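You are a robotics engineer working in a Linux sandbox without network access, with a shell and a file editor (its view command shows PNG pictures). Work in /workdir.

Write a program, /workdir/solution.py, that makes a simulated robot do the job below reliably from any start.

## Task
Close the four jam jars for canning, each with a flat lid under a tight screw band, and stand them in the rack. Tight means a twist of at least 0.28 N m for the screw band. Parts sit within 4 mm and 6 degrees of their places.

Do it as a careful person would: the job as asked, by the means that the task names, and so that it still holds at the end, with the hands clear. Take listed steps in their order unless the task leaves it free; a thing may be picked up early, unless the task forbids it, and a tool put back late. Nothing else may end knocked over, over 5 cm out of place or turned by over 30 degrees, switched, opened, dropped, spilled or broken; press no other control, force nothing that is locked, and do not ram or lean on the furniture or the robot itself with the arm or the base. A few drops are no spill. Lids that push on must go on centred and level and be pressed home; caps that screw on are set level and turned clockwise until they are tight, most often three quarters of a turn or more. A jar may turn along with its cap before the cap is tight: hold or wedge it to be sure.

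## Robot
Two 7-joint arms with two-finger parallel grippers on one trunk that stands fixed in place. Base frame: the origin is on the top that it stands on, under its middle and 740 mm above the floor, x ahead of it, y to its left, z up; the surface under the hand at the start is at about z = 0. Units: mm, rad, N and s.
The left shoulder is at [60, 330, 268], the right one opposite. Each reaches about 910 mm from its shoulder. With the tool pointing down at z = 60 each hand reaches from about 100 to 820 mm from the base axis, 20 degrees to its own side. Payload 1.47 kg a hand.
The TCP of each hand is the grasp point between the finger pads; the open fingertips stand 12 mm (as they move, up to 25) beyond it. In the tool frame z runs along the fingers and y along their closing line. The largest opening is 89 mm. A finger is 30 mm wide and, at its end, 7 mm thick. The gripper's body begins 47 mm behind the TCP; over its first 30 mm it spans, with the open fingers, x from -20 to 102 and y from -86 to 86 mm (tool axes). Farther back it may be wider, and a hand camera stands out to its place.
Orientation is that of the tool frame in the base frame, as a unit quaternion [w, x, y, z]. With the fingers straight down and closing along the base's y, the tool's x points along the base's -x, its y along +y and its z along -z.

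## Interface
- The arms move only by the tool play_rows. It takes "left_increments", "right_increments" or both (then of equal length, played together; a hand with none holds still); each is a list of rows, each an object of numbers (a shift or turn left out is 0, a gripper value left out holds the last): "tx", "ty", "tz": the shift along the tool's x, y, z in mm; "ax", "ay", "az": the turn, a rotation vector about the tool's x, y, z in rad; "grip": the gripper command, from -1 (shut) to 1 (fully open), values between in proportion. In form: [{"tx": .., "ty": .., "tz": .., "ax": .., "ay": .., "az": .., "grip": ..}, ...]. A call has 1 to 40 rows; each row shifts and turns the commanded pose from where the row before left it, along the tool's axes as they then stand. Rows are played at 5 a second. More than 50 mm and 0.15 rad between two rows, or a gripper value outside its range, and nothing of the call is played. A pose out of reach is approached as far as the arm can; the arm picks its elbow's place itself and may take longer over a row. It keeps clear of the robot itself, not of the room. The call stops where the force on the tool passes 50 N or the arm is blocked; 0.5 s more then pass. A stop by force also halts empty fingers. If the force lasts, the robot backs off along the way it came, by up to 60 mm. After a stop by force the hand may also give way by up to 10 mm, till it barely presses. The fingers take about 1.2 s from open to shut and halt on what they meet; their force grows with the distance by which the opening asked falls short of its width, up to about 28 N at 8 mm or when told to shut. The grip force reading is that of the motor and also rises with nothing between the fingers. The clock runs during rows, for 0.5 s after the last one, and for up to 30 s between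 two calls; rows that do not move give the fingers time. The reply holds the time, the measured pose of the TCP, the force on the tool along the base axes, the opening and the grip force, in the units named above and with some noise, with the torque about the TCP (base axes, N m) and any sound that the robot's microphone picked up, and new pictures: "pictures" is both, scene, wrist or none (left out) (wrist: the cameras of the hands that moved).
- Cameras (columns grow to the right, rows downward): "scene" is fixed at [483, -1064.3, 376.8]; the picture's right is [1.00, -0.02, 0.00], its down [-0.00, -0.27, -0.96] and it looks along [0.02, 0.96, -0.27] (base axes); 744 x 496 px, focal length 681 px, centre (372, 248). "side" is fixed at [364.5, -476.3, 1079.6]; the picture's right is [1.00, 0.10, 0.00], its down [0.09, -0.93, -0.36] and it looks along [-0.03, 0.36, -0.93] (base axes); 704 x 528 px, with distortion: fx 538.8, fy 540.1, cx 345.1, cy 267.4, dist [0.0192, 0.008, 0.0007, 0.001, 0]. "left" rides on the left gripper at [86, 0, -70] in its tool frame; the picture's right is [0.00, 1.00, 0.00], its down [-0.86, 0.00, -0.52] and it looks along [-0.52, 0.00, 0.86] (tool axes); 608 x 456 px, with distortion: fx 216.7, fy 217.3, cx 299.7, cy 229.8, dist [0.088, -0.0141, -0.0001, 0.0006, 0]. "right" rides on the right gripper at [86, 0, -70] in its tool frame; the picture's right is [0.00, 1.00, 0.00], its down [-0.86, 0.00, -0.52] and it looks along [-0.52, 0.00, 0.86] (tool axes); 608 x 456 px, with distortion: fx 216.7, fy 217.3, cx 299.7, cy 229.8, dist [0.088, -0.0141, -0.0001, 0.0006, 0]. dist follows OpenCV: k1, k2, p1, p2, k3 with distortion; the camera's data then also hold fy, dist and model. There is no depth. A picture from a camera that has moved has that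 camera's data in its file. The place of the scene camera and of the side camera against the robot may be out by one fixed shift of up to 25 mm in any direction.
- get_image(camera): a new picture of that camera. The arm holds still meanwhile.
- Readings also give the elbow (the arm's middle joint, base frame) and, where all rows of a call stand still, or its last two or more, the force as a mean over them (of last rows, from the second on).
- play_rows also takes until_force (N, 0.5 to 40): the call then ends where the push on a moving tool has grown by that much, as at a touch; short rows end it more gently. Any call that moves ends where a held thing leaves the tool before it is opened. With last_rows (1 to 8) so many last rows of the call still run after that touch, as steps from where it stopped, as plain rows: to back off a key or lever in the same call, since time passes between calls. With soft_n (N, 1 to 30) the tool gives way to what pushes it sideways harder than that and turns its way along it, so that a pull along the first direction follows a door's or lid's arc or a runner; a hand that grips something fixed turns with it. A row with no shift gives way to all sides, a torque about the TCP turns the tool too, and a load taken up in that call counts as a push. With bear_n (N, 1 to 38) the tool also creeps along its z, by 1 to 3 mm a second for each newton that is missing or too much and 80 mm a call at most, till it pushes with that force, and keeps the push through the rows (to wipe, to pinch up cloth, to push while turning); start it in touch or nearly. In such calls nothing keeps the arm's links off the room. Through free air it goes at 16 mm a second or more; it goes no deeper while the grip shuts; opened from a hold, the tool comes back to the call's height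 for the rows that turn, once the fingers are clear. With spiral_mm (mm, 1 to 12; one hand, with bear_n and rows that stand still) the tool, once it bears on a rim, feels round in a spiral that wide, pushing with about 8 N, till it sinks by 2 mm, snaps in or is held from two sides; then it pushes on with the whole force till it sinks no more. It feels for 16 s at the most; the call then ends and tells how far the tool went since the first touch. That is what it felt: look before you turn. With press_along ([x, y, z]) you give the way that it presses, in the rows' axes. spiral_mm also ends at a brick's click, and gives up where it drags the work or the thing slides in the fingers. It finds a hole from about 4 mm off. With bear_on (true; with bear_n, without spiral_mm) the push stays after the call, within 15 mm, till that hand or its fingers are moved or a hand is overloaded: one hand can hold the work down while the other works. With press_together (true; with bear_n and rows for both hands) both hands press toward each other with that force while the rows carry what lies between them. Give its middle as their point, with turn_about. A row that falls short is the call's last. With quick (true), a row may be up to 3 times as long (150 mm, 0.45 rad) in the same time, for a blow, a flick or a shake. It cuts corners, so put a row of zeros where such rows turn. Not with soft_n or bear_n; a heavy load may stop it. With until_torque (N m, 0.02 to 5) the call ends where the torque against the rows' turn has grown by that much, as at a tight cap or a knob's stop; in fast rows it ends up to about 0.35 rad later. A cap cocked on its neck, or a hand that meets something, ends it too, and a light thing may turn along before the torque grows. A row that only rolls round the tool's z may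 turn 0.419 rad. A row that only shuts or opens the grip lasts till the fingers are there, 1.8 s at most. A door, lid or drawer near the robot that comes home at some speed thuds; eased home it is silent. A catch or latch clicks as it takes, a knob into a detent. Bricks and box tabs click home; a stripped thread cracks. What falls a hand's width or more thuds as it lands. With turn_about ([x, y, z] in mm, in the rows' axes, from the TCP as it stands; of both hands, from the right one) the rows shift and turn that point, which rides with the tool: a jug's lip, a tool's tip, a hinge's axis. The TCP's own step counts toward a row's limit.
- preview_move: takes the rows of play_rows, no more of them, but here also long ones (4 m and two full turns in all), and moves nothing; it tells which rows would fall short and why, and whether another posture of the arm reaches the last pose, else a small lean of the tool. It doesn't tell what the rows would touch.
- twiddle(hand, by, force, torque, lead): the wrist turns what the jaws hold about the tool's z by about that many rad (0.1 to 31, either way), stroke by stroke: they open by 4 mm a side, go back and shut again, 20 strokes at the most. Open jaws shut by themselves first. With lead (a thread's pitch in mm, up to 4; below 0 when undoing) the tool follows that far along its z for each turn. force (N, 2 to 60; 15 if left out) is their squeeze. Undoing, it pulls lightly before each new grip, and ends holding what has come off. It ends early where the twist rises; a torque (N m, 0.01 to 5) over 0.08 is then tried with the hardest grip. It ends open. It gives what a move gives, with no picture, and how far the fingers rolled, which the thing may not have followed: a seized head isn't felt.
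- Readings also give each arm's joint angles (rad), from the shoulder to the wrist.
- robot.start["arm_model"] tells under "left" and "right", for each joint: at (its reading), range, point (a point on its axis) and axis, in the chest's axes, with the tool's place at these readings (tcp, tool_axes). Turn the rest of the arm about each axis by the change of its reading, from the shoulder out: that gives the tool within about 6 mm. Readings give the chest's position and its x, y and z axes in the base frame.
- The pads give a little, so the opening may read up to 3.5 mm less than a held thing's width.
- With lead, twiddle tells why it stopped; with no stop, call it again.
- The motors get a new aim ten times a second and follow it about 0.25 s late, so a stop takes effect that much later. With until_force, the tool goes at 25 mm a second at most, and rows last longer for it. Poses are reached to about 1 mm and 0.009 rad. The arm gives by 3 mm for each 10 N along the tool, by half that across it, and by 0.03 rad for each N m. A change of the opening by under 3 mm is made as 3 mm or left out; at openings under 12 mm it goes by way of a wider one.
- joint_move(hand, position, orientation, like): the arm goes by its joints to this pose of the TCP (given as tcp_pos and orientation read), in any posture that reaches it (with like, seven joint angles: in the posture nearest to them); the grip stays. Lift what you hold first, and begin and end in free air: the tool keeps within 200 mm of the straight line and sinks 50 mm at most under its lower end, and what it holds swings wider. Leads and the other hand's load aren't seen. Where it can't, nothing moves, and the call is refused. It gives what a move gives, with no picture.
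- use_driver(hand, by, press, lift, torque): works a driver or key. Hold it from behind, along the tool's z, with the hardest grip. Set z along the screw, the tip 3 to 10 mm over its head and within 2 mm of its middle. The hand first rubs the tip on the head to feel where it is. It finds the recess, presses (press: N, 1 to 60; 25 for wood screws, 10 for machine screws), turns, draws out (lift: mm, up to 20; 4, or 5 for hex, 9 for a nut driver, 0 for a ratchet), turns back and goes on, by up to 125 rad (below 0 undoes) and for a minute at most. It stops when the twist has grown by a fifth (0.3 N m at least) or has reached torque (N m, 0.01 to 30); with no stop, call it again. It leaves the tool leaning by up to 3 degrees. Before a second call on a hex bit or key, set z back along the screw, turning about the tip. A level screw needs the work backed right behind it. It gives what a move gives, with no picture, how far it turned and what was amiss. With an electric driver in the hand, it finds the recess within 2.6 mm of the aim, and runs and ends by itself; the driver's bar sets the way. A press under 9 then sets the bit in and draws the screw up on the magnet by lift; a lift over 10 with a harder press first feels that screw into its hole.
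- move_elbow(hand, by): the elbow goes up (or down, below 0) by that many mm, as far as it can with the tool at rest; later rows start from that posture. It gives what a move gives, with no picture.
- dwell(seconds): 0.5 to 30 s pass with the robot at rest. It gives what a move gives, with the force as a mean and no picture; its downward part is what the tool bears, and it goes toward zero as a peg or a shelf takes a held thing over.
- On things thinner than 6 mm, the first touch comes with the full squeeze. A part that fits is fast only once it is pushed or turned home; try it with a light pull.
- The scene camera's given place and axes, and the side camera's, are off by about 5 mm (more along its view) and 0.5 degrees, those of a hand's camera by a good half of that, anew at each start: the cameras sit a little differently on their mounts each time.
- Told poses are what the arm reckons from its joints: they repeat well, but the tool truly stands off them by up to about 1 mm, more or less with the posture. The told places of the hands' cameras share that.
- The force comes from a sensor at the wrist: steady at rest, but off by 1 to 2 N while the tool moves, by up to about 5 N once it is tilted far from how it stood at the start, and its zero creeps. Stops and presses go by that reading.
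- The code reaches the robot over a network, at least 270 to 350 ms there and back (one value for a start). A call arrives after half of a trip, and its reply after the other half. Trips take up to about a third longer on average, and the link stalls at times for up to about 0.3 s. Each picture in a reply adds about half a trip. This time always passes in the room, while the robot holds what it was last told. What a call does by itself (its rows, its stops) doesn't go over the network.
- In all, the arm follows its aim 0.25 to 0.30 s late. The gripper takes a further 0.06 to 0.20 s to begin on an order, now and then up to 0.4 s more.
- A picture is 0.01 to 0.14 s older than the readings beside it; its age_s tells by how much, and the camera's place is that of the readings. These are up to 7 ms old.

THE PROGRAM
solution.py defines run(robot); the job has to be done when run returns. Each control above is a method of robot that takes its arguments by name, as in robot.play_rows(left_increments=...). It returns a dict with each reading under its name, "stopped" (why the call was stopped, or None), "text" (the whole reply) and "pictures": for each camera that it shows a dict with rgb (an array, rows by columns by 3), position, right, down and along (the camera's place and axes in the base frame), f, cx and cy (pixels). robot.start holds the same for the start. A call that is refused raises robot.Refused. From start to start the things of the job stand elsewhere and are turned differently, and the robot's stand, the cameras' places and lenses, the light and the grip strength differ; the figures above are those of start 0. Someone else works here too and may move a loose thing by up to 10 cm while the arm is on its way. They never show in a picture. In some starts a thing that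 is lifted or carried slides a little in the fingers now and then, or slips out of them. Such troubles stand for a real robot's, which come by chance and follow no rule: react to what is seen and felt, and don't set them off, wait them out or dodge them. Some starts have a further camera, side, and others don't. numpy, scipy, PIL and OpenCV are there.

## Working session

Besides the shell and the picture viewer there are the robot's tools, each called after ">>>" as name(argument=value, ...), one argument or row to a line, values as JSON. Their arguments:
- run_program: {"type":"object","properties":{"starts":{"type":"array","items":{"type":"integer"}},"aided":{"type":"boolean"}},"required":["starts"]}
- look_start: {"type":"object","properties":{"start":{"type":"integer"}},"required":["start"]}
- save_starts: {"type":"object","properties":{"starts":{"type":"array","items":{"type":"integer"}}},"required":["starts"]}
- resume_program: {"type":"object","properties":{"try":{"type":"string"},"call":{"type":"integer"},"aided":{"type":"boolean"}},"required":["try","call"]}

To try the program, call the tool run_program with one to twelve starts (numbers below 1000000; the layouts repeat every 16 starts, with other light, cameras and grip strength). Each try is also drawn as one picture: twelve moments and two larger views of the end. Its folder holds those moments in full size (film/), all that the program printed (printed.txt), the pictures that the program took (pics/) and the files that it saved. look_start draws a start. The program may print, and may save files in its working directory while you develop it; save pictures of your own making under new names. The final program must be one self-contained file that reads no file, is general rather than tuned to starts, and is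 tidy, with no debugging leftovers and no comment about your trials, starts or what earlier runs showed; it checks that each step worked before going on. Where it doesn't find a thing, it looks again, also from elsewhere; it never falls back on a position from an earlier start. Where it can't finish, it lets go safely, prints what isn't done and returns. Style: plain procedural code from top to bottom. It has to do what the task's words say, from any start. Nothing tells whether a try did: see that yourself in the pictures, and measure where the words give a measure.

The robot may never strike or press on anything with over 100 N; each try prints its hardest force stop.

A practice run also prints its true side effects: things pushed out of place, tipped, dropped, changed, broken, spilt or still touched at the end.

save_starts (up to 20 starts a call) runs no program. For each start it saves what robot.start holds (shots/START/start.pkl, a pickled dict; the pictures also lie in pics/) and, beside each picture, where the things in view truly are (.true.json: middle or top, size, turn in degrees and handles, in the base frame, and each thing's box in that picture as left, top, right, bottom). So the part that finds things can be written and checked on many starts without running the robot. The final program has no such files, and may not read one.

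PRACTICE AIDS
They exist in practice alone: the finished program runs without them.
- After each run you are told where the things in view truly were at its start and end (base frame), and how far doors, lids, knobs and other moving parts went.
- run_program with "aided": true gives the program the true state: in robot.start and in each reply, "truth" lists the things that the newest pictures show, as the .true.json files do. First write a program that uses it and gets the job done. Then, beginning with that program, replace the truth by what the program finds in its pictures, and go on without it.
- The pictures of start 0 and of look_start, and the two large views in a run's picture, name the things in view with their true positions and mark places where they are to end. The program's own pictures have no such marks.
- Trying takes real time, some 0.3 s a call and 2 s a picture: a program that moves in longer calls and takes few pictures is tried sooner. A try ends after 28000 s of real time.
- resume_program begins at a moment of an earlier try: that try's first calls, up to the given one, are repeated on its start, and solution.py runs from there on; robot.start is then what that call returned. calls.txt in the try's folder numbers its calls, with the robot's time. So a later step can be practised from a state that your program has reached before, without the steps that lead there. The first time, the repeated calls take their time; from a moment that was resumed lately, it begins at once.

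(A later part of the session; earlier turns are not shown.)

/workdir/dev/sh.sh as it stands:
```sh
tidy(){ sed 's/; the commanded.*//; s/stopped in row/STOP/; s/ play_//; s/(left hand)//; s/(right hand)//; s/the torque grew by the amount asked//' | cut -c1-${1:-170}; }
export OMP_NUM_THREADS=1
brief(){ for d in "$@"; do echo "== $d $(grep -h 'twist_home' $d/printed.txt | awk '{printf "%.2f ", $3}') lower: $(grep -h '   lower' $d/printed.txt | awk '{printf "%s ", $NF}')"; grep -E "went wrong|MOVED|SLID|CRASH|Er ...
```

>>> run_program(
  starts=[112,113,114,119,120,121,122,126],
)

```text
start 112: the program ran to its end; ended at 981 s after 466 calls; force stops 0; side effects: none; picture: runs/022_start112/film.png
truly, at the start (base frame, mm): canning rack middle [431.0, -119.0, 27.0], turned 115.0 degrees; strawberry jam jar middle [252.0, 3.0, 38.0], turned 153.0 degrees; flat lid middle [182.0, 98.0, 22.0], turned -45.0 degrees; strawberry jam jar middle [619.0, -222.0, 38.0], turned 120.0 degrees; flat lid middle [592.0, -313.0, 22.0], turned -45.0 degrees; strawberry jam jar middle [308.0, 97.0, 38.0], turned 130.0 degrees; flat lid middle [115.0, 30.0, 22.0], turned -45.0 degrees; strawberry jam jar middle [283.0, -345.0, 38.0], turned -98.0 degrees; flat lid middle [525.0, -381.0, 22.0], turned -45.0 degrees; screw band middle [72.0, 197.0, 7.0], turned 164.0 degrees; screw band middle [815.0, -259.0, 7.0], turned -96.0 degrees; screw band middle [186.0, -224.0, 7.0], turned -51.0 degrees; screw band middle [595.0, -415.0, 7.0], turned 139.0 degrees; leaflet middle [643.0, 9.0, 133.0], turned -48.0 degrees
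truly, at the end (base frame, mm): canning rack middle [431.0, -119.0, 27.0], turned 115.0 degrees; strawberry jam jar middle [372.0, -96.0, 46.0], turned -46.0 degrees; flat lid middle [453.0, -59.0, 84.0], turned 176.0 degrees; strawberry jam jar middle [408.0, -179.0, 46.0], turned 12.0 degrees; flat lid middle [409.0, -179.0, 84.0], turned 173.0 degrees; strawberry jam jar middle [454.0, -59.0, 46.0], turned 7.0 degrees; flat lid middle [372.0, -96.0, 84.0], turned 108.0 degrees; strawberry jam jar middle [490.0, -140.0, 46.0], turned 154.0 degrees; flat lid middle [491.0, -140.0, 84.0], turned -92.0 degrees; screw band middle [454.0, -59.0, 81.0], turned 86.0 degrees; screw band middle [408.0, -179.0, 81.0], turned -168.0 degrees; screw band middle [372.0, -96.0, 81.0], turned 37.0 degrees; screw band middle [490.0, -140.0, 81.0], turned -162.0 degrees; leaflet middle [643.0, 9.0, 133.0], turned -48.0 degrees

start 113: the program ran to its end; ended at 929 s after 482 calls; force stops 0; side effects: none; picture: runs/022_start113/film.png
truly, at the start (base frame, mm): canning rack middle [398.0, 79.0, 27.0], turned -179.0 degrees; strawberry jam jar middle [226.0, -135.0, 38.0], turned 156.0 degrees; flat lid middle [110.0, 48.0, 22.0], turned 0.0 degrees; strawberry jam jar middle [611.0, 171.0, 38.0], turned -77.0 degrees; flat lid middle [690.0, 48.0, 22.0], turned 0.0 degrees; strawberry jam jar middle [354.0, -151.0, 38.0], turned 11.0 degrees; flat lid middle [110.0, -48.0, 22.0], turned 0.0 degrees; strawberry jam jar middle [589.0, -85.0, 38.0], turned 78.0 degrees; flat lid middle [690.0, -48.0, 22.0], turned 0.0 degrees; screw band middle [-2.0, 206.0, 7.0], turned -167.0 degrees; screw band middle [839.0, 33.0, 7.0], turned 169.0 degrees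; screw band middle [221.0, -19.0, 7.0], turned 56.0 degrees; screw band middle [800.0, -108.0, 7.0], turned -1.0 degrees; leaflet middle [418.0, 339.0, 133.0], turned 2.0 degrees
truly, at the end (base frame, mm): canning rack middle [398.0, 79.0, 27.0], turned -179.0 degrees; strawberry jam jar middle [353.0, 35.0, 46.0], turned 132.0 degrees; flat lid middle [353.0, 125.0, 84.0], turned 121.0 degrees; strawberry jam jar middle [444.0, 124.0, 46.0], turned -169.0 degrees; flat lid middle [444.0, 125.0, 84.0], turned -30.0 degrees; strawberry jam jar middle [353.0, 125.0, 46.0], turned 175.0 degrees; flat lid middle [352.0, 34.0, 84.0], turned -25.0 degrees; strawberry jam jar middle [444.0, 36.0, 46.0], turned 31.0 degrees; flat lid middle [443.0, 36.0, 84.0], turned -76.0 degrees; screw band middle [353.0, 35.0, 81.0], turned -124.0 degrees; screw band middle [444.0, 36.0, 81.0], turned -70.0 degrees; screw band middle [444.0, 124.0, 81.0], turned -156.0 degrees; screw band middle [353.0, 125.0, 81.0], turned -138.0 degrees; leaflet middle [418.0, 339.0, 133.0], turned 2.0 degrees

start 114: the program ran to its end; ended at 1005 s after 470 calls; force stops 0; side effects: none; picture: runs/022_start114/film.png
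truly, at the start (base frame, mm): canning rack middle [356.0, 42.0, 27.0], turned 131.0 degrees; strawberry jam jar middle [750.0, 346.0, 38.0], turned -159.0 degrees; flat lid middle [592.0, 313.0, 22.0], turned -135.0 degrees; strawberry jam jar middle [285.0, 284.0, 38.0], turned 55.0 degrees; flat lid middle [182.0, -98.0, 22.0], turned -135.0 degrees; strawberry jam jar middle [447.0, 329.0, 38.0], turned 33.0 degrees; flat lid middle [525.0, 381.0, 22.0], turned -135.0 degrees; strawberry jam jar middle [167.0, 222.0, 38.0], turned -122.0 degrees; flat lid middle [115.0, -30.0, 22.0], turned -135.0 degrees; screw band middle [401.0, 200.0, 7.0], turned -58.0 degrees; screw band middle [240.0, -176.0, 7.0], turned -144.0 degrees; screw band middle [627.0, 494.0, 7.0], turned 34.0 degrees; screw band middle [1.0, -213.0, 7.0], turned -173.0 degrees; leaflet middle [639.0, -46.0, 133.0], turned -129.0 degrees
truly, at the end (base frame, mm): canning rack middle [356.0, 42.0, 27.0], turned 131.0 degrees; strawberry jam jar middle [292.0, 47.0, 46.0], turned 110.0 degrees; flat lid middle [420.0, 38.0, 84.0], turned 81.0 degrees; strawberry jam jar middle [353.0, -22.0, 46.0], turned -92.0 degrees; flat lid middle [293.0, 46.0, 84.0], turned -165.0 degrees; strawberry jam jar middle [421.0, 38.0, 46.0], turned -141.0 degrees; flat lid middle [360.0, 106.0, 84.0], turned 59.0 degrees; strawberry jam jar middle [360.0, 106.0, 46.0], turned -27.0 degrees; flat lid middle [352.0, -22.0, 84.0], turned 178.0 degrees; screw band middle [292.0, 47.0, 81.0], turned -74.0 degrees; screw band middle [360.0, 106.0, 81.0], turned -152.0 degrees; screw band middle [421.0, 38.0, 81.0], turned -36.0 degrees; screw band middle [353.0, -22.0, 81.0], turned 122.0 degrees; leaflet middle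 [639.0, -46.0, 133.0], turned -129.0 degrees

start 119: the program ran to its end; ended at 897 s after 506 calls; force stops 0; side effects: none; picture: runs/022_start119/film.png
truly, at the start (base frame, mm): canning rack middle [353.0, -150.0, 27.0], turned -34.0 degrees; strawberry jam jar middle [236.0, 136.0, 38.0], turned 122.0 degrees; flat lid middle [182.0, 27.0, 22.0], turned -45.0 degrees; strawberry jam jar middle [572.0, -272.0, 38.0], turned -25.0 degrees; flat lid middle [592.0, -383.0, 22.0], turned -45.0 degrees; strawberry jam jar middle [279.0, -339.0, 38.0], turned 25.0 degrees; flat lid middle [115.0, -41.0, 22.0], turned -45.0 degrees; strawberry jam jar middle [449.0, -362.0, 38.0], turned 173.0 degrees; flat lid middle [525.0, -451.0, 22.0], turned -45.0 degrees; screw band middle [95.0, 180.0, 7.0], turned 36.0 degrees; screw band middle [674.0, -422.0, 7.0], turned 104.0 degrees; screw band middle [147.0, -247.0, 7.0], turned -151.0 degrees; screw band middle [678.0, -562.0, 7.0], turned -150.0 degrees; leaflet middle [667.0, -54.0, 133.0], turned -46.0 degrees
truly, at the end (base frame, mm): canning rack middle [353.0, -150.0, 27.0], turned -34.0 degrees; strawberry jam jar middle [341.0, -86.0, 46.0], turned 27.0 degrees; flat lid middle [290.0, -162.0, 84.0], turned 157.0 degrees; strawberry jam jar middle [290.0, -162.0, 46.0], turned -159.0 degrees; flat lid middle [416.0, -137.0, 84.0], turned -173.0 degrees; strawberry jam jar middle [416.0, -138.0, 46.0], turned -92.0 degrees; flat lid middle [341.0, -87.0, 84.0], turned -95.0 degrees; strawberry jam jar middle [366.0, -211.0, 46.0], turned 84.0 degrees; flat lid middle [365.0, -211.0, 84.0], turned -149.0 degrees; screw band middle [290.0, -162.0, 81.0], turned -38.0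 degrees; screw band middle [366.0, -211.0, 81.0], turned 144.0 degrees; screw band middle [341.0, -86.0, 81.0], turned 176.0 degrees; screw band middle [416.0, -138.0, 81.0], turned -110.0 degrees; leaflet middle [667.0, -54.0, 133.0], turned -46.0 degrees

start 120: the program ran to its end; ended at 911 s after 441 calls; force stops 0; side effects: none; picture: runs/022_start120/film.png
truly, at the start (base frame, mm): canning rack middle [417.0, -111.0, 27.0], turned -47.0 degrees; strawberry jam jar middle [285.0, 82.0, 38.0], turned -131.0 degrees; flat lid middle [182.0, 98.0, 22.0], turned -45.0 degrees; strawberry jam jar middle [433.0, -352.0, 38.0], turned 37.0 degrees; flat lid middle [592.0, -313.0, 22.0], turned -45.0 degrees; strawberry jam jar middle [186.0, -186.0, 38.0], turned 147.0 degrees; flat lid middle [115.0, 30.0, 22.0], turned -45.0 degrees; strawberry jam jar middle [284.0, -278.0, 38.0], turned 162.0 degrees; flat lid middle [525.0, -381.0, 22.0], turned -45.0 degrees; screw band middle [102.0, 183.0, 7.0], turned 82.0 degrees; screw band middle [724.0, -319.0, 7.0], turned -175.0 degrees; screw band middle [150.0, -72.0, 7.0], turned -163.0 degrees; screw band middle [596.0, -455.0, 7.0], turned 119.0 degrees; leaflet middle [635.0, -12.0, 133.0], turned -48.0 degrees
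truly, at the end (base frame, mm): canning rack middle [417.0, -111.0, 27.0], turned -47.0 degrees; strawberry jam jar middle [420.0, -47.0, 46.0], turned 101.0 degrees; flat lid middle [420.0, -48.0, 84.0], turned -172.0 degrees; strawberry jam jar middle [482.0, -113.0, 46.0], turned 0.0 degrees; flat lid middle [483.0, -113.0, 84.0], turned -116.0 degrees; strawberry jam jar middle [416.0, -175.0, 46.0], turned -26.0 degrees; flat lid middle [354.0, -106.0, 84.0], turned -115.0 degrees; strawberry jam jar middle [354.0, -107.0, 46.0], turned -171.0 degrees; flat lid middle [417.0, -175.0, 84.0], turned -97.0 degrees; screw band middle [354.0, -107.0, 81.0], turned 144.0 degrees; screw band middle [482.0, -113.0, 81.0], turned -40.0 degrees; screw band middle [420.0, -47.0, 81.0], turned -140.0 degrees; screw band middle [416.0, -175.0, 81.0], turned -135.0 degrees; leaflet middle [635.0, -12.0, 133.0], turned -48.0 degrees

start 121: the program ran to its end; ended at 934 s after 462 calls; force stops 0; side effects: none; picture: runs/022_start121/film.png
truly, at the start (base frame, mm): canning rack middle [449.0, 193.0, 27.0], turned 43.0 degrees; strawberry jam jar middle [325.0, 315.0, 38.0], turned -94.0 degrees; flat lid middle [628.0, 348.0, 22.0], turned -135.0 degrees; strawberry jam jar middle [376.0, -12.0, 38.0], turned 27.0 degrees; flat lid middle [218.0, -62.0, 22.0], turned -135.0 degrees; strawberry jam jar middle [413.0, 519.0, 38.0], turned -180.0 degrees; flat lid middle [560.0, 416.0, 22.0], turned -135.0 degrees; strawberry jam jar middle [266.0, 11.0, 38.0], turned 121.0 degrees; flat lid middle [150.0, 6.0, 22.0], turned -135.0 degrees; screw band middle [699.0, 299.0, 7.0], turned -119.0 degrees; screw band middle [223.0, 115.0,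 7.0], turned 164.0 degrees; screw band middle [562.0, 517.0, 7.0], turned 177.0 degrees; screw band middle [82.0, -120.0, 7.0], turned 96.0 degrees; leaflet middle [646.0, -42.0, 133.0], turned -127.0 degrees
truly, at the end (base frame, mm): canning rack middle [449.0, 193.0, 27.0], turned 43.0 degrees; strawberry jam jar middle [451.0, 258.0, 46.0], turned 163.0 degrees; flat lid middle [513.0, 190.0, 84.0], turned 64.0 degrees; strawberry jam jar middle [386.0, 196.0, 46.0], turned -138.0 degrees; flat lid middle [446.0, 130.0, 84.0], turned 53.0 degrees; strawberry jam jar middle [513.0, 190.0, 46.0], turned -35.0 degrees; flat lid middle [452.0, 258.0, 84.0], turned 109.0 degrees; strawberry jam jar middle [447.0, 130.0, 46.0], turned -33.0 degrees; flat lid middle [386.0, 196.0, 84.0], turned 56.0 degrees; screw band middle [513.0, 190.0, 81.0], turned -152.0 degrees; screw band middle [447.0, 130.0, 81.0], turned 122.0 degrees; screw band middle [451.0, 258.0, 81.0], turned -133.0 degrees; screw band middle [386.0, 196.0, 81.0], turned 121.0 degrees; leaflet middle [646.0, -42.0, 133.0], turned -127.0 degrees

start 122: the program ran to its end; ended at 1015 s after 585 calls; force stops 0; side effects: none; picture: runs/022_start122/film.png
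truly, at the start (base frame, mm): canning rack middle [370.0, 127.0, 27.0], turned 134.0 degrees; strawberry jam jar middle [434.0, 284.0, 38.0], turned 117.0 degrees; flat lid middle [593.0, 383.0, 22.0], turned -135.0 degrees; strawberry jam jar middle [310.0, -41.0, 38.0], turned -24.0 degrees; flat lid middle [182.0, -27.0, 22.0], turned -135.0 degrees; strawberry jam jar middle [511.0, 223.0, 38.0], turned -126.0 degrees; flat lid middle [525.0, 451.0, 22.0], turned -135.0 degrees; strawberry jam jar middle [308.0, 307.0, 38.0], turned -69.0 degrees; flat lid middle [115.0, 41.0, 22.0], turned -135.0 degrees; screw band middle [439.0, 514.0, 7.0], turned 146.0 degrees; screw band middle [215.0, -250.0, 7.0], turned -156.0 degrees; screw band middle [632.0, 482.0, 7.0], turned 17.0 degrees; screw band middle [23.0, -165.0, 7.0], turned -15.0 degrees; leaflet middle [579.0, -16.0, 133.0], turned -130.0 degrees
truly, at the end (base frame, mm): canning rack middle [370.0, 127.0, 27.0], turned 134.0 degrees; strawberry jam jar middle [434.0, 126.0, 46.0], turned 104.0 degrees; flat lid middle [433.0, 126.0, 84.0], turned -136.0 degrees; strawberry jam jar middle [369.0, 63.0, 46.0], turned -89.0 degrees; flat lid middle [307.0, 128.0, 84.0], turned 106.0 degrees; strawberry jam jar middle [372.0, 190.0, 46.0], turned -34.0 degrees; flat lid middle [372.0, 191.0, 84.0], turned -30.0 degrees; strawberry jam jar middle [307.0, 128.0, 46.0], turned 65.0 degrees; flat lid middle [369.0, 63.0, 84.0], turned 84.0 degrees; screw band middle [307.0, 128.0, 81.0], turned -130.0 degrees; screw band middle [434.0, 126.0, 81.0], turned 18.0 degrees; screw band middle [372.0, 190.0, 81.0], turned 172.0 degrees; screw band middle [369.0, 63.0, 81.0], turned 42.0 degrees; leaflet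 middle [579.0, -16.0, 133.0], turned -130.0 degrees

start 126: the program ran to its end; ended at 953 s after 482 calls; force stops 0; side effects: none; picture: runs/022_start126/film.png
truly, at the start (base frame, mm): canning rack middle [388.0, 76.0, 27.0], turned -135.0 degrees; strawberry jam jar middle [526.0, 231.0, 38.0], turned 78.0 degrees; flat lid middle [592.0, 313.0, 22.0], turned -135.0 degrees; strawberry jam jar middle [146.0, 66.0, 38.0], turned -155.0 degrees; flat lid middle [182.0, -98.0, 22.0], turned -135.0 degrees; strawberry jam jar middle [575.0, 465.0, 38.0], turned -91.0 degrees; flat lid middle [525.0, 381.0, 22.0], turned -135.0 degrees; strawberry jam jar middle [254.0, 218.0, 38.0], turned -118.0 degrees; flat lid middle [115.0, -30.0, 22.0], turned -135.0 degrees; screw band middle [794.0, 344.0, 7.0], turned 95.0 degrees; screw band middle [285.0, -81.0, 7.0], turned 142.0 degrees; screw band middle [316.0, 319.0, 7.0], turned -51.0 degrees; screw band middle [-4.0, -199.0, 7.0], turned -133.0 degrees; leaflet middle [646.0, 18.0, 133.0], turned -130.0 degrees
truly, at the end (base frame, mm): canning rack middle [388.0, 76.0, 27.0], turned -135.0 degrees; strawberry jam jar middle [451.0, 77.0, 46.0], turned -78.0 degrees; flat lid middle [450.0, 77.0, 84.0], turned 59.0 degrees; strawberry jam jar middle [324.0, 76.0, 46.0], turned 27.0 degrees; flat lid middle [324.0, 76.0, 84.0], turned 63.0 degrees; strawberry jam jar middle [387.0, 141.0, 46.0], turned 89.0 degrees; flat lid middle [387.0, 141.0, 84.0], turned 68.0 degrees; strawberry jam jar middle [388.0, 13.0, 46.0], turned 125.0 degrees; flat lid middle [388.0, 12.0, 84.0], turned -172.0 degrees; screw band middle [324.0, 76.0, 81.0], turned -18.0 degrees; screw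 band middle [387.0, 141.0, 81.0], turned -122.0 degrees; screw band middle [451.0, 77.0, 81.0], turned -103.0 degrees; screw band middle [388.0, 13.0, 81.0], turned 60.0 degrees; leaflet middle [646.0, 18.0, 133.0], turned -130.0 degrees
```

```bash
cd /workdir; cp -r parts /tmp/parts_022; source dev/sh.sh; N=14 W=170 brief runs/022_*
```

```text
== runs/022_start112 0.46 0.46 0.61 0.54  lower: 1.9 0.1 1.0 0.2 0.4 -0.1 2.2 1.5 -0.3 0.3 0.3 1.7 0.3 -0.3 -0.4 
      1 All four jars are closed tight and stand in the rack.
== runs/022_start113 0.56 0.60 0.66 0.62  lower: 1.5 0.1 -0.7 1.8 -1.1 -0.1 1.2 0.2 0.1 0.3 0.2 0.8 -0.6 -0.1 0.5 
      1    SLID [-4.5 -0.4 11.3] by [-3.3 -0.4 -1.4] lean 0.400 []
      1 All four jars are closed tight and stand in the rack.
== runs/022_start114 0.52 0.44 0.56 0.58  lower: -0.1 -0.3 0.1 1.1 -0.3 0.5 1.1 -0.2 1.0 1.1 0.0 0.0 1.6 0.4 
      1   [388] joint_move r REFUSED it found no way there; nothing moved [  99. -447.  470.] [-1.4, -0.97, 0.04, 2.01, 0.04, 2.1, 0.04]
      1 All four jars are closed tight and stand in the rack.
== runs/022_start119 0.61 0.50 0.69 0.62  lower: 2.2 -0.5 -0.5 1.3 -0.2 0.2 0.6 0.4 -0.0 0.6 0.1 1.3 0.0 0.6 
      1   [86] joint_move l REFUSED it found no way there; nothing moved [ 361. -117.  204.] [1.23, 0.86, 0.27, 1.32, -1.2, 2.06, -0.77]
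      1   [88] joint_move l REFUSED it found no way there; nothing moved [ 361. -117.  204.] [1.23, 0.86, 0.27, 1.32, -1.2, 2.06, -0.77]
      1   [90] joint_move l REFUSED it found no way there; nothing moved [ 361. -117.  204.] [1.23, 0.86, 0.27, 1.32, -1.2, 2.06, -0.77]
      1   [92] joint_move l REFUSED it found no way there; nothing moved [ 361. -117.  204.] [1.23, 0.86, 0.27, 1.32, -1.2, 2.06, -0.77]
      1   [94] joint_move l REFUSED it found no way there; nothing moved [ 361. -117.  204.] [1.23, 0.86, 0.27, 1.32, -1.2, 2.06, -0.77]
      1   [96] joint_move l REFUSED it found no way there; nothing moved [ 361. -117.  204.] [1.23, 0.86, 0.27, 1.32, -1.2, 2.06, -0.77]
      1   [97] joint_move l REFUSED it found no way there; nothing moved [ 370. -111.  228.] [1.21, 0.82, 0.28, 1.31, -1.2, 2.08, -0.79]
      1   [99] joint_move l REFUSED it found no way there; nothing moved [ 361. -117.  204.] [1.23, 0.86, 0.27, 1.32, -1.2, 2.06, -0.77]
      1   [101] joint_move l REFUSED it found no way there; nothing moved [ 361. -117.  204.] [1.23, 0.86, 0.27, 1.32, -1.2, 2.06, -0.77]
      1   [103] joint_move l REFUSED it found no way there; nothing moved [ 361. -117.  204.] [1.23, 0.86, 0.27, 1.32, -1.2, 2.06, -0.77]
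      1   [104] joint_move l REFUSED it found no way there; nothing moved [ 376. -118.  209.] [1.22, 0.86, 0.26, 1.3, -1.22, 2.05, -0.8]
      1   [197] joint_move l REFUSED it found no way there; nothing moved [344. -90. 204.] [1.18, 0.48, 0.33, 1.95, -1.35, 1.73, -0.67]
      1   [199] joint_move l REFUSED it found no way there; nothing moved [344. -90. 204.] [1.18, 0.48, 0.33, 1.95, -1.35, 1.73, -0.67]
      1   [201] joint_move l REFUSED it found no way there; nothing moved [344. -90. 204.] [1.18, 0.48, 0.33, 1.95, -1.35, 1.73, -0.67]
== runs/022_start120 0.64 0.57 0.50 0.45  lower: 0.1 2.4 0.4 0.6 1.2 0.3 0.8 2.2 0.1 1.1 2.3 0.0 0.5 0.2 
      1 All four jars are closed tight and stand in the rack.
== runs/022_start121 0.46 0.44 0.45 0.52  lower: 2.3 0.2 1.1 1.3 -0.4 0.4 2.3 0.1 1.1 3.2 0.0 0.2 1.3 
      1 All four jars are closed tight and stand in the rack.
== runs/022_start122 0.46 0.53 0.59 0.52  lower: 1.4 0.4 0.0 0.2 0.2 1.6 1.1 0.3 0.3 2.3 0.0 1.1 0.5 
      1 A step went wrong: the fingers missed the band
      1   [102] joint_move r REFUSED it found no way there; nothing moved [361. 117. 204.] [1.23, 0.86, 0.27, 1.32, -1.2, 2.06, -0.77]
      1   [104] joint_move r REFUSED it found no way there; nothing moved [361. 117. 204.] [1.23, 0.86, 0.27, 1.32, -1.2, 2.06, -0.77]
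      1   [106] joint_move r REFUSED it found no way there; nothing moved [361. 117. 204.] [1.23, 0.86, 0.27, 1.32, -1.2, 2.06, -0.77]
      1   [108] joint_move r REFUSED it found no way there; nothing moved [361. 117. 204.] [1.23, 0.86, 0.27, 1.32, -1.2, 2.06, -0.77]
      1   [110] joint_move r REFUSED it found no way there; nothing moved [361. 117. 204.] [1.23, 0.86, 0.27, 1.32, -1.2, 2.06, -0.77]
      1   [112] joint_move r REFUSED it found no way there; nothing moved [361. 117. 204.] [1.23, 0.86, 0.27, 1.32, -1.2, 2.06, -0.77]
      1   [113] joint_move r REFUSED it found no way there; nothing moved [370. 112. 227.] [1.22, 0.82, 0.27, 1.31, -1.2, 2.08, -0.79]
      1   [115] joint_move r REFUSED it found no way there; nothing moved [361. 117. 204.] [1.23, 0.86, 0.27, 1.32, -1.2, 2.06, -0.77]
      1   [117] joint_move r REFUSED it found no way there; nothing moved [361. 117. 204.] [1.23, 0.86, 0.27, 1.32, -1.2, 2.06, -0.77]
      1   [119] joint_move r REFUSED it found no way there; nothing moved [361. 117. 204.] [1.23, 0.86, 0.27, 1.32, -1.2, 2.06, -0.77]
      1   [120] joint_move r REFUSED it found no way there; nothing moved [376. 119. 210.] [1.22, 0.86, 0.26, 1.3, -1.21, 2.05, -0.8]
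      1    MOVED band [439.9 514.   14.5] [381.7 553.4  14.5] []
      1   [261] joint_move r REFUSED it found no way there; nothing moved [344.  90. 204.] [1.18, 0.48, 0.33, 1.95, -1.35, 1.73, -0.67]
== runs/022_start126 0.64 0.51 0.54 0.44  lower: 1.5 1.0 1.2 1.2 0.8 2.4 -0.1 2.1 -0.1 1.3 1.1 0.5 1.4 0.9 
      1    SLID [ 2.6 -0.3 10.1] by [ 2.4 -0.3 -1.6] lean 0.186 []
      1    SLID [-1.   0.1  7.3] by [-0.4 -0.3 -0.2] lean -0.031 []
      1 All four jars are closed tight and stand in the rack.
```

View /workdir/runs/022_start122/film.png

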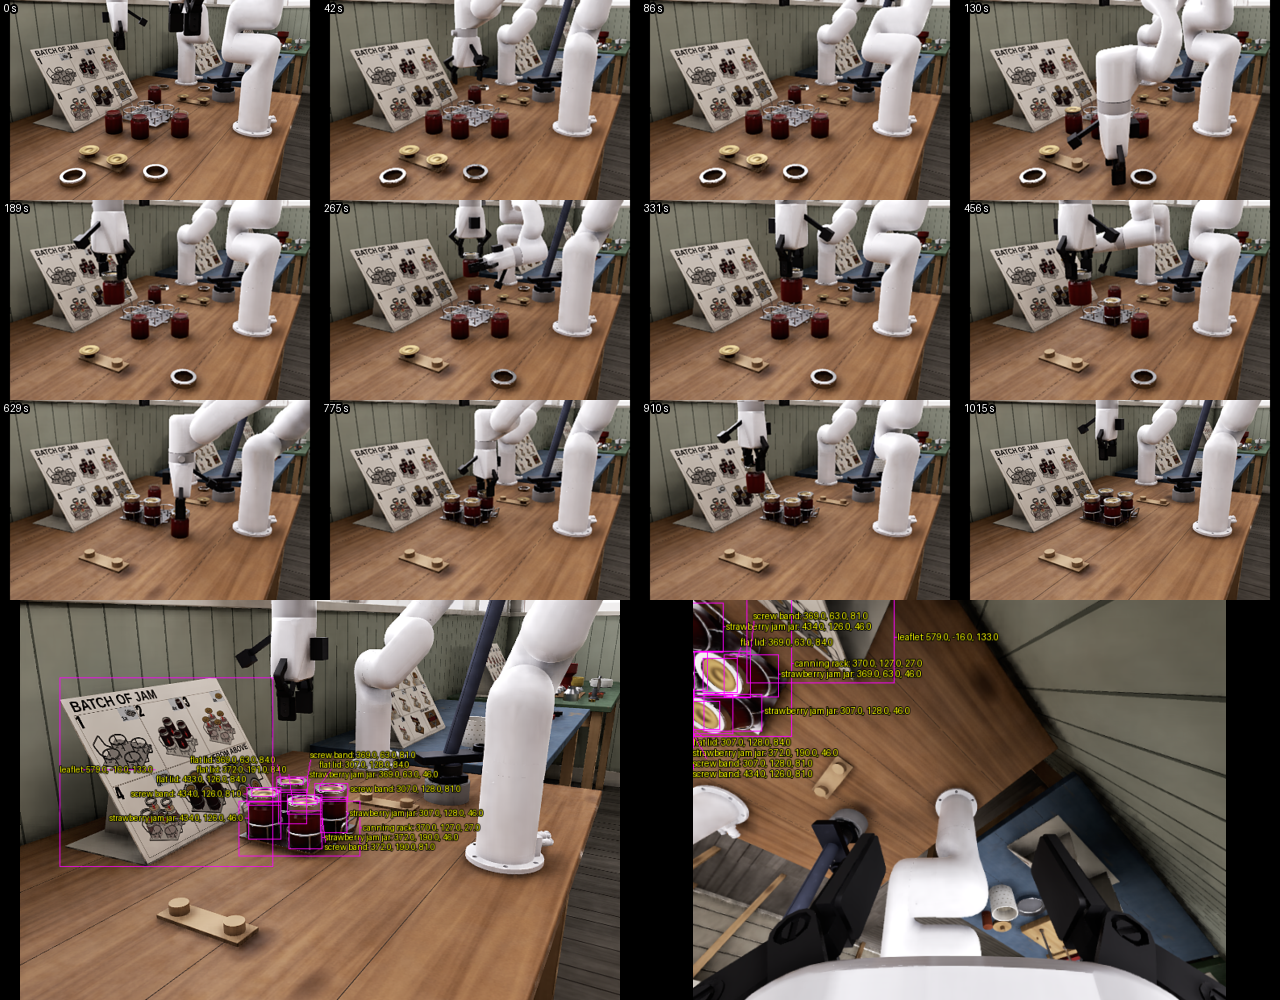

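```bash
cd /workdir; source dev/sh.sh; awk '/\[82\]/,/\[112\]/' runs/022_start119/printed.txt | cut -c1-150; grep -c REFUSED runs/0{14,20,22}_*/printed.txt | tr '\n' ' '; ls runs/022_start122/film; tail -3 runs/022_start119/printed.txt runs/022_start122/printed.txt | cut -c1-100
```

```text
  [82] r dwell t=149.5 p=[449.1, -363.0, 98.0] yaw=-155 F=[-0.24, -0.15, -2.62] Tz=0.0 w=60.5  
  [83] r play_ x6 t=151.5 p=[448.3, -362.6, 200.7] yaw=-155 F=[0.0, -0.2, -2.6] Tz=0.0 w=60.5  
TIGHTEN right (real 215)
  [84] r joint t=158.4 p=[503.7, -399.6, 248.9] yaw=123 F=[-0.3, -0.4, -2.5] Tz=0.0 w=60.5  {'QERR': [0.11, 0.0, -0.11, -0.0, -0.01, 0.0, 0.01]}
  [85] l joint t=160.5 p=[424.1, 189.8, 362.1] yaw=-53 F=[-0.3, -0.3, 0.1] Tz=-0.02 w=88.7  
  [86] joint_move l REFUSED it found no way there; nothing moved [ 361. -117.  204.] [1.23, 0.86, 0.27, 1.32, -1.2, 2.06, -0.77]
  [87] l joint t=162.3 p=[435.3, 39.1, 297.6] yaw=-82 F=[-0.6, -0.6, -0.1] Tz=-0.02 w=88.7  
  [88] joint_move l REFUSED it found no way there; nothing moved [ 361. -117.  204.] [1.23, 0.86, 0.27, 1.32, -1.2, 2.06, -0.77]
  [89] l joint t=163.8 p=[409.9, -42.2, 254.5] yaw=-100 F=[0.3, 0.0, 0.0] Tz=0.05 w=88.7  
  [90] joint_move l REFUSED it found no way there; nothing moved [ 361. -117.  204.] [1.23, 0.86, 0.27, 1.32, -1.2, 2.06, -0.77]
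  [91] l joint t=165.6 p=[410.6, -41.9, 384.5] yaw=-100 F=[-0.2, -0.2, -0.1] Tz=-0.02 w=88.7  
  [92] joint_move l REFUSED it found no way there; nothing moved [ 361. -117.  204.] [1.23, 0.86, 0.27, 1.32, -1.2, 2.06, -0.77]
  [93] l joint t=167.1 p=[392.3, -86.7, 296.5] yaw=-112 F=[-0.5, -0.9, -0.4] Tz=0.03 w=88.7  
  [94] joint_move l REFUSED it found no way there; nothing moved [ 361. -117.  204.] [1.23, 0.86, 0.27, 1.32, -1.2, 2.06, -0.77]
  [95] l joint t=168.5 p=[377.7, -104.5, 251.1] yaw=-123 F=[0.0, -0.4, 0.3] Tz=0.05 w=88.7  
  [96] joint_move l REFUSED it found no way there; nothing moved [ 361. -117.  204.] [1.23, 0.86, 0.27, 1.32, -1.2, 2.06, -0.77]
  [97] joint_move l REFUSED it found no way there; nothing moved [ 370. -111.  228.] [1.21, 0.82, 0.28, 1.31, -1.2, 2.08, -0.79]
  [98] l joint t=170.4 p=[471.5, -116.9, 254.2] yaw=-136 F=[-0.5, -0.4, -0.3] Tz=0.01 w=88.7  
  [99] joint_move l REFUSED it found no way there; nothing moved [ 361. -117.  204.] [1.23, 0.86, 0.27, 1.32, -1.2, 2.06, -0.77]
  [100] l joint t=171.8 p=[416.3, -120.3, 226.2] yaw=-137 F=[-0.2, 0.1, -0.2] Tz=-0.03 w=88.7  
  [101] joint_move l REFUSED it found no way there; nothing moved [ 361. -117.  204.] [1.23, 0.86, 0.27, 1.32, -1.2, 2.06, -0.77]
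  [102] l joint t=173.2 p=[389.3, -118.8, 215.1] yaw=-136 F=[0.1, -0.4, 0.1] Tz=0.05 w=88.7  
  [103] joint_move l REFUSED it found no way there; nothing moved [ 361. -117.  204.] [1.23, 0.86, 0.27, 1.32, -1.2, 2.06, -0.77]
  [104] joint_move l REFUSED it found no way there; nothing moved [ 376. -118.  209.] [1.22, 0.86, 0.26, 1.3, -1.22, 2.05, -0.8]
  [105] l joint t=175.6 p=[449.8, 64.9, 299.9] yaw=-101 F=[-0.1, -0.4, 0.5] Tz=0.01 w=88.7  
  [106] l joint t=177.3 p=[428.1, 175.0, 399.9] yaw=-70 F=[-0.3, 0.4, 0.4] Tz=0.0 w=88.7  
  [107] l joint t=179.2 p=[289.5, 330.5, 419.9] yaw=0 F=[-0.4, 0.3, 0.3] Tz=0.02 w=88.7  
  [108] r joint t=180.8 p=[418.4, -398.1, 248.3] yaw=121 F=[-0.4, -0.5, -2.8] Tz=0.0 w=60.5  
  [109] l joint t=182.7 p=[402.3, 212.9, 329.6] yaw=-57 F=[-0.5, -0.2, 0.1] Tz=-0.03 w=88.7  
  [110] l joint t=185.3 p=[278.9, -120.5, 204.0] yaw=-179 F=[-0.3, -0.3, 0.1] Tz=0.05 w=88.7  
  [112] r joint t=186.9 p=[425.8, -325.2, 249.8] yaw=132 F=[-0.2, -0.3, -2.7] Tz=0.0 w=60.5  
runs/014_start81/printed.txt:11 runs/014_start83/printed.txt:0 runs/014_start87/printed.txt:10 runs/014_start88/printed.txt:1 runs/014_start89/printed.txt:0 runs/014_start90/printed.txt:24 runs/014_start92/printed.txt:0 runs/014_start94/printed.txt:4 runs/020_start100/printed.txt:0 runs/020_start101/printed.txt:0 runs/020_start102/printed.txt:1 runs/020_start107/printed.txt:0 runs/020_start109/printed.txt:0 runs/020_start111/printed.txt:0 runs/020_start96/printed.txt:0 runs/020_start99/printed.txt:0 runs/022_start112/printed.txt:0 runs/022_start113/printed.txt:0 runs/022_start114/printed.txt:1 runs/022_start119/printed.txt:33 runs/022_start120/printed.txt:0 runs/022_start121/printed.txt:0 runs/022_start122/printed.txt:33 runs/022_start126/printed.txt:0 00_0s.png
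01_42s.png
02_86s.png
03_130s.png
04_189s.png
05_267s.png
06_331s.png
07_456s.png
08_629s.png
09_775s.png
10_910s.png
11_1015s.pngtail: option used in invalid context -- 3
```

```bash
cd /workdir; cat parts/p25_clear.py
```

```text
# ---------------------------------------------------------------- what is known of the things

def new_thing(kind, top, found=True):
    """The record of a thing. For a jar, skew is how far its lid lies off its middle.

    It counts the steps with it that failed, the tries in a row to take it, and how often it was set aside.
    """
    return {"kind": kind, "stage": BARE, "top": top, "found": found, "upturned": False,
            "skew": np.zeros(3), "askew": False, "fails": 0, "tries": 0, "shifts": 0}


def forget(thing):
    state["things"] = [known for known in state["things"] if known is not thing]


def lying(kind=None):
    """The things, of one kind or of all, that have been found and are in neither hand."""
    return [thing for thing in state["things"] if kind in (None, thing["kind"]) and thing["found"]
            and not any(hold and hold["thing"] is thing for hold in state["holds"].values())]


def loaded_hands():
    return [hand for hand in HANDS if state["holds"][hand]]


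def missing():
    return [thing for thing in state["things"] if not thing["found"]]


def racked():
    return [jar for jar in lying("jar") if jar["stage"] == RACKED]


# ---------------------------------------------------------------- keeping clear

def seen_from(pose, points):
    """Coordinates of points in the axes of a body that stands at (x, y, yaw)."""
    offset = points - at_height(pose, 0)
    return offset @ heading(pose[2]), offset @ heading(pose[2] + np.pi / 2), offset[..., 2]


def beyond(*gaps):
    return np.sqrt(sum(np.maximum(gap, 0) ** 2 for gap in gaps))


def clutter_gap(points, visited=None):
    """Distance of points from all that stands on the table, but for the thing at the visited place."""
    x, y, z = seen_from(state["leaflet"], points)
    slope = (SHEET[3] - SHEET[0]) / length(SHEET[3] - SHEET[0])
    in_front = slope[1] * z - slope[2] * (y - SHEET[0, 1])
    gaps = [beyond(np.abs(x) - SHEET[1, 0], np.max([in_front, np.abs(y) + SHEET[0, 1], z - SHEET[2, 2]], 0)) - 12]
    if state["rack"] is not None:
        x, y, z = seen_from(state["rack"], points)
        gaps += [beyond(np.abs(x) - 80, np.abs(y) - 80, z - RING_TOP), beyond(np.abs(x) - 115, np.abs(y) - 33, z - 53)]
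    drums = [(thing["top"], RADIUS[thing["kind"]]) for thing in lying() + missing()] + state["stands"]
    gaps += [beyond(apart(points, top) - radius, points[..., 2] - top[2])
             for top, radius in drums if visited is None or apart(top, visited) > 20]
    return np.min(gaps, 0)


def ball_gap(middles, radii, other_middles, other_radii):
    """For each posture, the least distance between its balls and a fixed set of balls."""
    gaps = cdist(middles.reshape(-1, 3), other_middles.reshape(-1, 3)).reshape(*middles.shape[:2], -1, len(other_radii))
    return ((gaps - other_radii).min((2, 3)) - radii).min(1)


def clearances(hand, angles, opening, hold, other, visited=None):
    """For each posture, its room toward the things, wall, table, own links, post, other arm and joint ends."""
    middles, radii, links = arm_balls(hand, angles, opening, hold)
    outer, inner = links >= 6, links <= 3
    own = length(middles[:, outer, None] - middles[:, None, inner]) - radii[outer, None] - radii[inner]
    middles, radii, links = middles[:, links > 0], radii[links > 0], links[links > 0]
    margins = np.where(links < 7, 4.0, 0.0)
    lifted = (radii > 10) | (visited is None)
    normal, distance = state["wall"]
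    unseen = (apart(middles, WORK_MIDDLE) - WORK_REACH).clip(0, 300)
    return np.stack([(clutter_gap(middles, visited) - radii - margins).min(1),
                     (distance - middles @ normal - radii - 3 * (4 - margins)).min(1),
                     (middles[..., 2] - radii - unseen)[:, lifted].min(1),
                     own.min((1, 2)) - 15,
                     ball_gap(middles, radii + 2 * margins, state["post"][:, 1:4], state["post"][:, 4]),
                     ball_gap(middles, radii, *other[:2]) - ARM_GAP,
                     150 * (joint_room(hand, np.atleast_2d(angles)) - 0.04)], 1)


def crowding(rooms):
    return 60 * np.exp(-rooms.clip(-20) / 10).sum(-1)


def ways_through(hand, stages, other, visited=None, variants=USUAL):
    """Clear ways through stages (places, axes, opening, hold) that each offer the same choices.

    A way is a choice with the arm's posture at each stage. The best way comes first.
    """
    places, axes = stages[0][:2]
    choices = np.tile(np.arange(len(places)), len(variants))
    seeds = elbow_up(hand, places[choices], axes[choices], *np.repeat(variants, len(places), 0).T)
    postures, rooms = seeds[:, None], np.full((len(choices), 1), np.inf)
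    keep = length(places - 247 * axes[:, :, 2] - state["arms"][hand]["shoulder"])[choices] < 740
    for places, axes, opening, hold in stages:
        choices, postures, rooms = choices[keep], postures[keep], rooms[keep]
        if not len(choices):
            return []
        angles, keep = solve(hand, places[choices], axes[choices], postures[:, -1])
        postures = np.concatenate([postures, angles[:, None]], 1)
        rooms = np.minimum(rooms, clearances(hand, angles, opening, hold, other, visited))
        keep &= rooms.min(1) > 0
    first = postures[:, 1]
    costs = (crowding(rooms) + np.abs(postures[:, 1:, [2, 4]]).max(1) @ [3, 6] + np.abs(first[:, 6])
             + 2 * np.abs(first - joints(hand)).max(1))
    return [{"choice": choices[k], "postures": postures[k, 1:], "room": rooms[k].min(), "cost": costs[k]}
            for k in np.argsort(costs) if keep[k]]


def upright(hand, places, rolls):
    """Postures with the tool straight down and the camera turned by rolls from outward, and which are in reach."""
    yaws = bearing(places - state["arms"][hand]["shoulder"]) + rolls
    axes = np.array([tool_down(yaw) for yaw in yaws])
    return solve(hand, places, axes, elbow_up(hand, places, axes))


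def waypoints(hand, ends, other):
    """Clear postures above the two ends of a route and spread over the table."""
    places, axes, _ = forward(hand, ends)
    shifts = np.array([(x, y, z) for x, y in ((0, 0), (110, 0), (-110, 0), (0, 110), (0, -110)) for z in (50, 130, 230)])
    near, reached = solve(hand, (places[:, None] + shifts).reshape(-1, 3), axes.repeat(len(shifts), 0),
                          ends.repeat(len(shifts), 0))
    fan = np.array([at_height(state["arms"][hand]["shoulder"] + radius * heading(angle), z)
                    for radius in (280, 400, 530) for angle in np.arange(-1.6, 1.7, 0.4) for z in (240, 400)])
    wide, wide_reached = upright(hand, fan, 0.0)
    wide[:, 6] = np.resize([*ends[:, 6], ends[:, 6].mean(), 0, ends[:, 6].mean()], len(wide))
    postures = np.vstack([near[reached], wide[wide_reached]])
    return postures[clearances(hand, postures, opening_of(hand), state["holds"][hand], other).min(1) > 14]


def leg_is_clear(hand, ends, other, route_ends=None):
    """Whether a joint move keeps its distance, stays near the straight line and carries a jar upright."""
    hold = state["holds"][hand]
    count = int(length((ends[1] - ends[0]) * [30, 30, 20, 20, 12, 12, 6])) + 4
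    angles = np.linspace(*ends, count)
    places, axes, _ = forward(hand, angles)
    if (length(places - np.linspace(places[0], places[-1], count)).max() > 170
            or places[:, 2].min() < places[[0, -1], 2].min() - 35
            or hold and hold["thing"]["kind"] == "jar" and (axes[:, 2] @ axes[0, 2]).min() < 0.99):
        return False
    rooms = clearances(hand, np.vstack([ends if route_ends is None else route_ends, angles]), opening_of(hand), hold, other)
    return (rooms > np.minimum(12, rooms[:2].min(0) - 2)).all()


def feelers(hand, ends, other):
    """Postures reached by short clear moves out from the two ends of a route, till the two sets meet."""
    trees = [[ends[0]], [ends[1]]]
    for _ in range(700):
        aim = chance.uniform(ends.min(0) - 0.6, ends.max(0) + 0.6)
        for tree in trees:
            near = min(tree, key=lambda posture: length((posture - aim) * JOINT_WEIGHTS))
            for posture in np.linspace(near, aim, int(length((aim - near) * JOINT_WEIGHTS) / 0.35) + 2)[1:]:
                if not leg_is_clear(hand, np.array([near, posture]), other, ends):
                    break
                near = posture
                tree.append(near)
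            met, aim = length(near - aim) < 1e-6, near
        if met:
            return np.vstack(trees)
        trees.reverse()
    return ends[:0]


def find_route(hand, start, goal, other, barred=()):
    """Postures that lead to the goal by clear joint moves, leaving out legs that were refused, or None."""
    ends = np.array([start, goal])
    for cramped in (False, True):
        between = feelers(hand, ends, other) if cramped else waypoints(hand, ends, other)
        nodes = np.vstack([ends, between])
        costs = cdist(nodes * JOINT_WEIGHTS, nodes * JOINT_WEIGHTS) ** (1 + cramped) + 0.5
        for a, b in barred:
            costs[np.ix_(length(nodes - a) < 0.3, length(nodes - b) < 0.3)] = np.inf
        tested = set()
        while len(tested) < 300:
            before = dijkstra(costs, indices=0, return_predecessors=True)[1]
            route = [1]
            while route[0] > 0:
                route.insert(0, before[route[0]])
            if route[0] < 0:
                break
            legs = set(zip(route, route[1:])) - tested
            if not legs:
                return nodes[route[1:]]
            tested |= legs
            for a, b in legs:
                if not leg_is_clear(hand, nodes[[a, b]], other, ends):
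                    costs[a, b] = np.inf
    return None


def find_rest(hand):
    """A folded posture in which the arm is out of the other's way."""
    shoulder = state["arms"][hand]["shoulder"]
    places = np.array([at_height(shoulder + radius * heading(angle), z) for radius in (230, 280)
                       for angle in np.arange(-1.4, 1.5, 0.1) for z in (340, 420)])
    angles, reached = upright(hand, places, 0.0)
    base = state["arms"][OTHER[hand]]["balls"][:1]
    rooms = clearances(hand, angles, FULL_OPENING, None, (base[:, 1:4], base[:, 4]))
    merit = 0.2 * places[:, 2] - 0.1 * places[:, 0] - np.abs(places[:, 1] - 1.45 * shoulder[1]) - 2 * crowding(rooms)
    return angles[np.where(reached, merit, -np.inf).argmax()]
```

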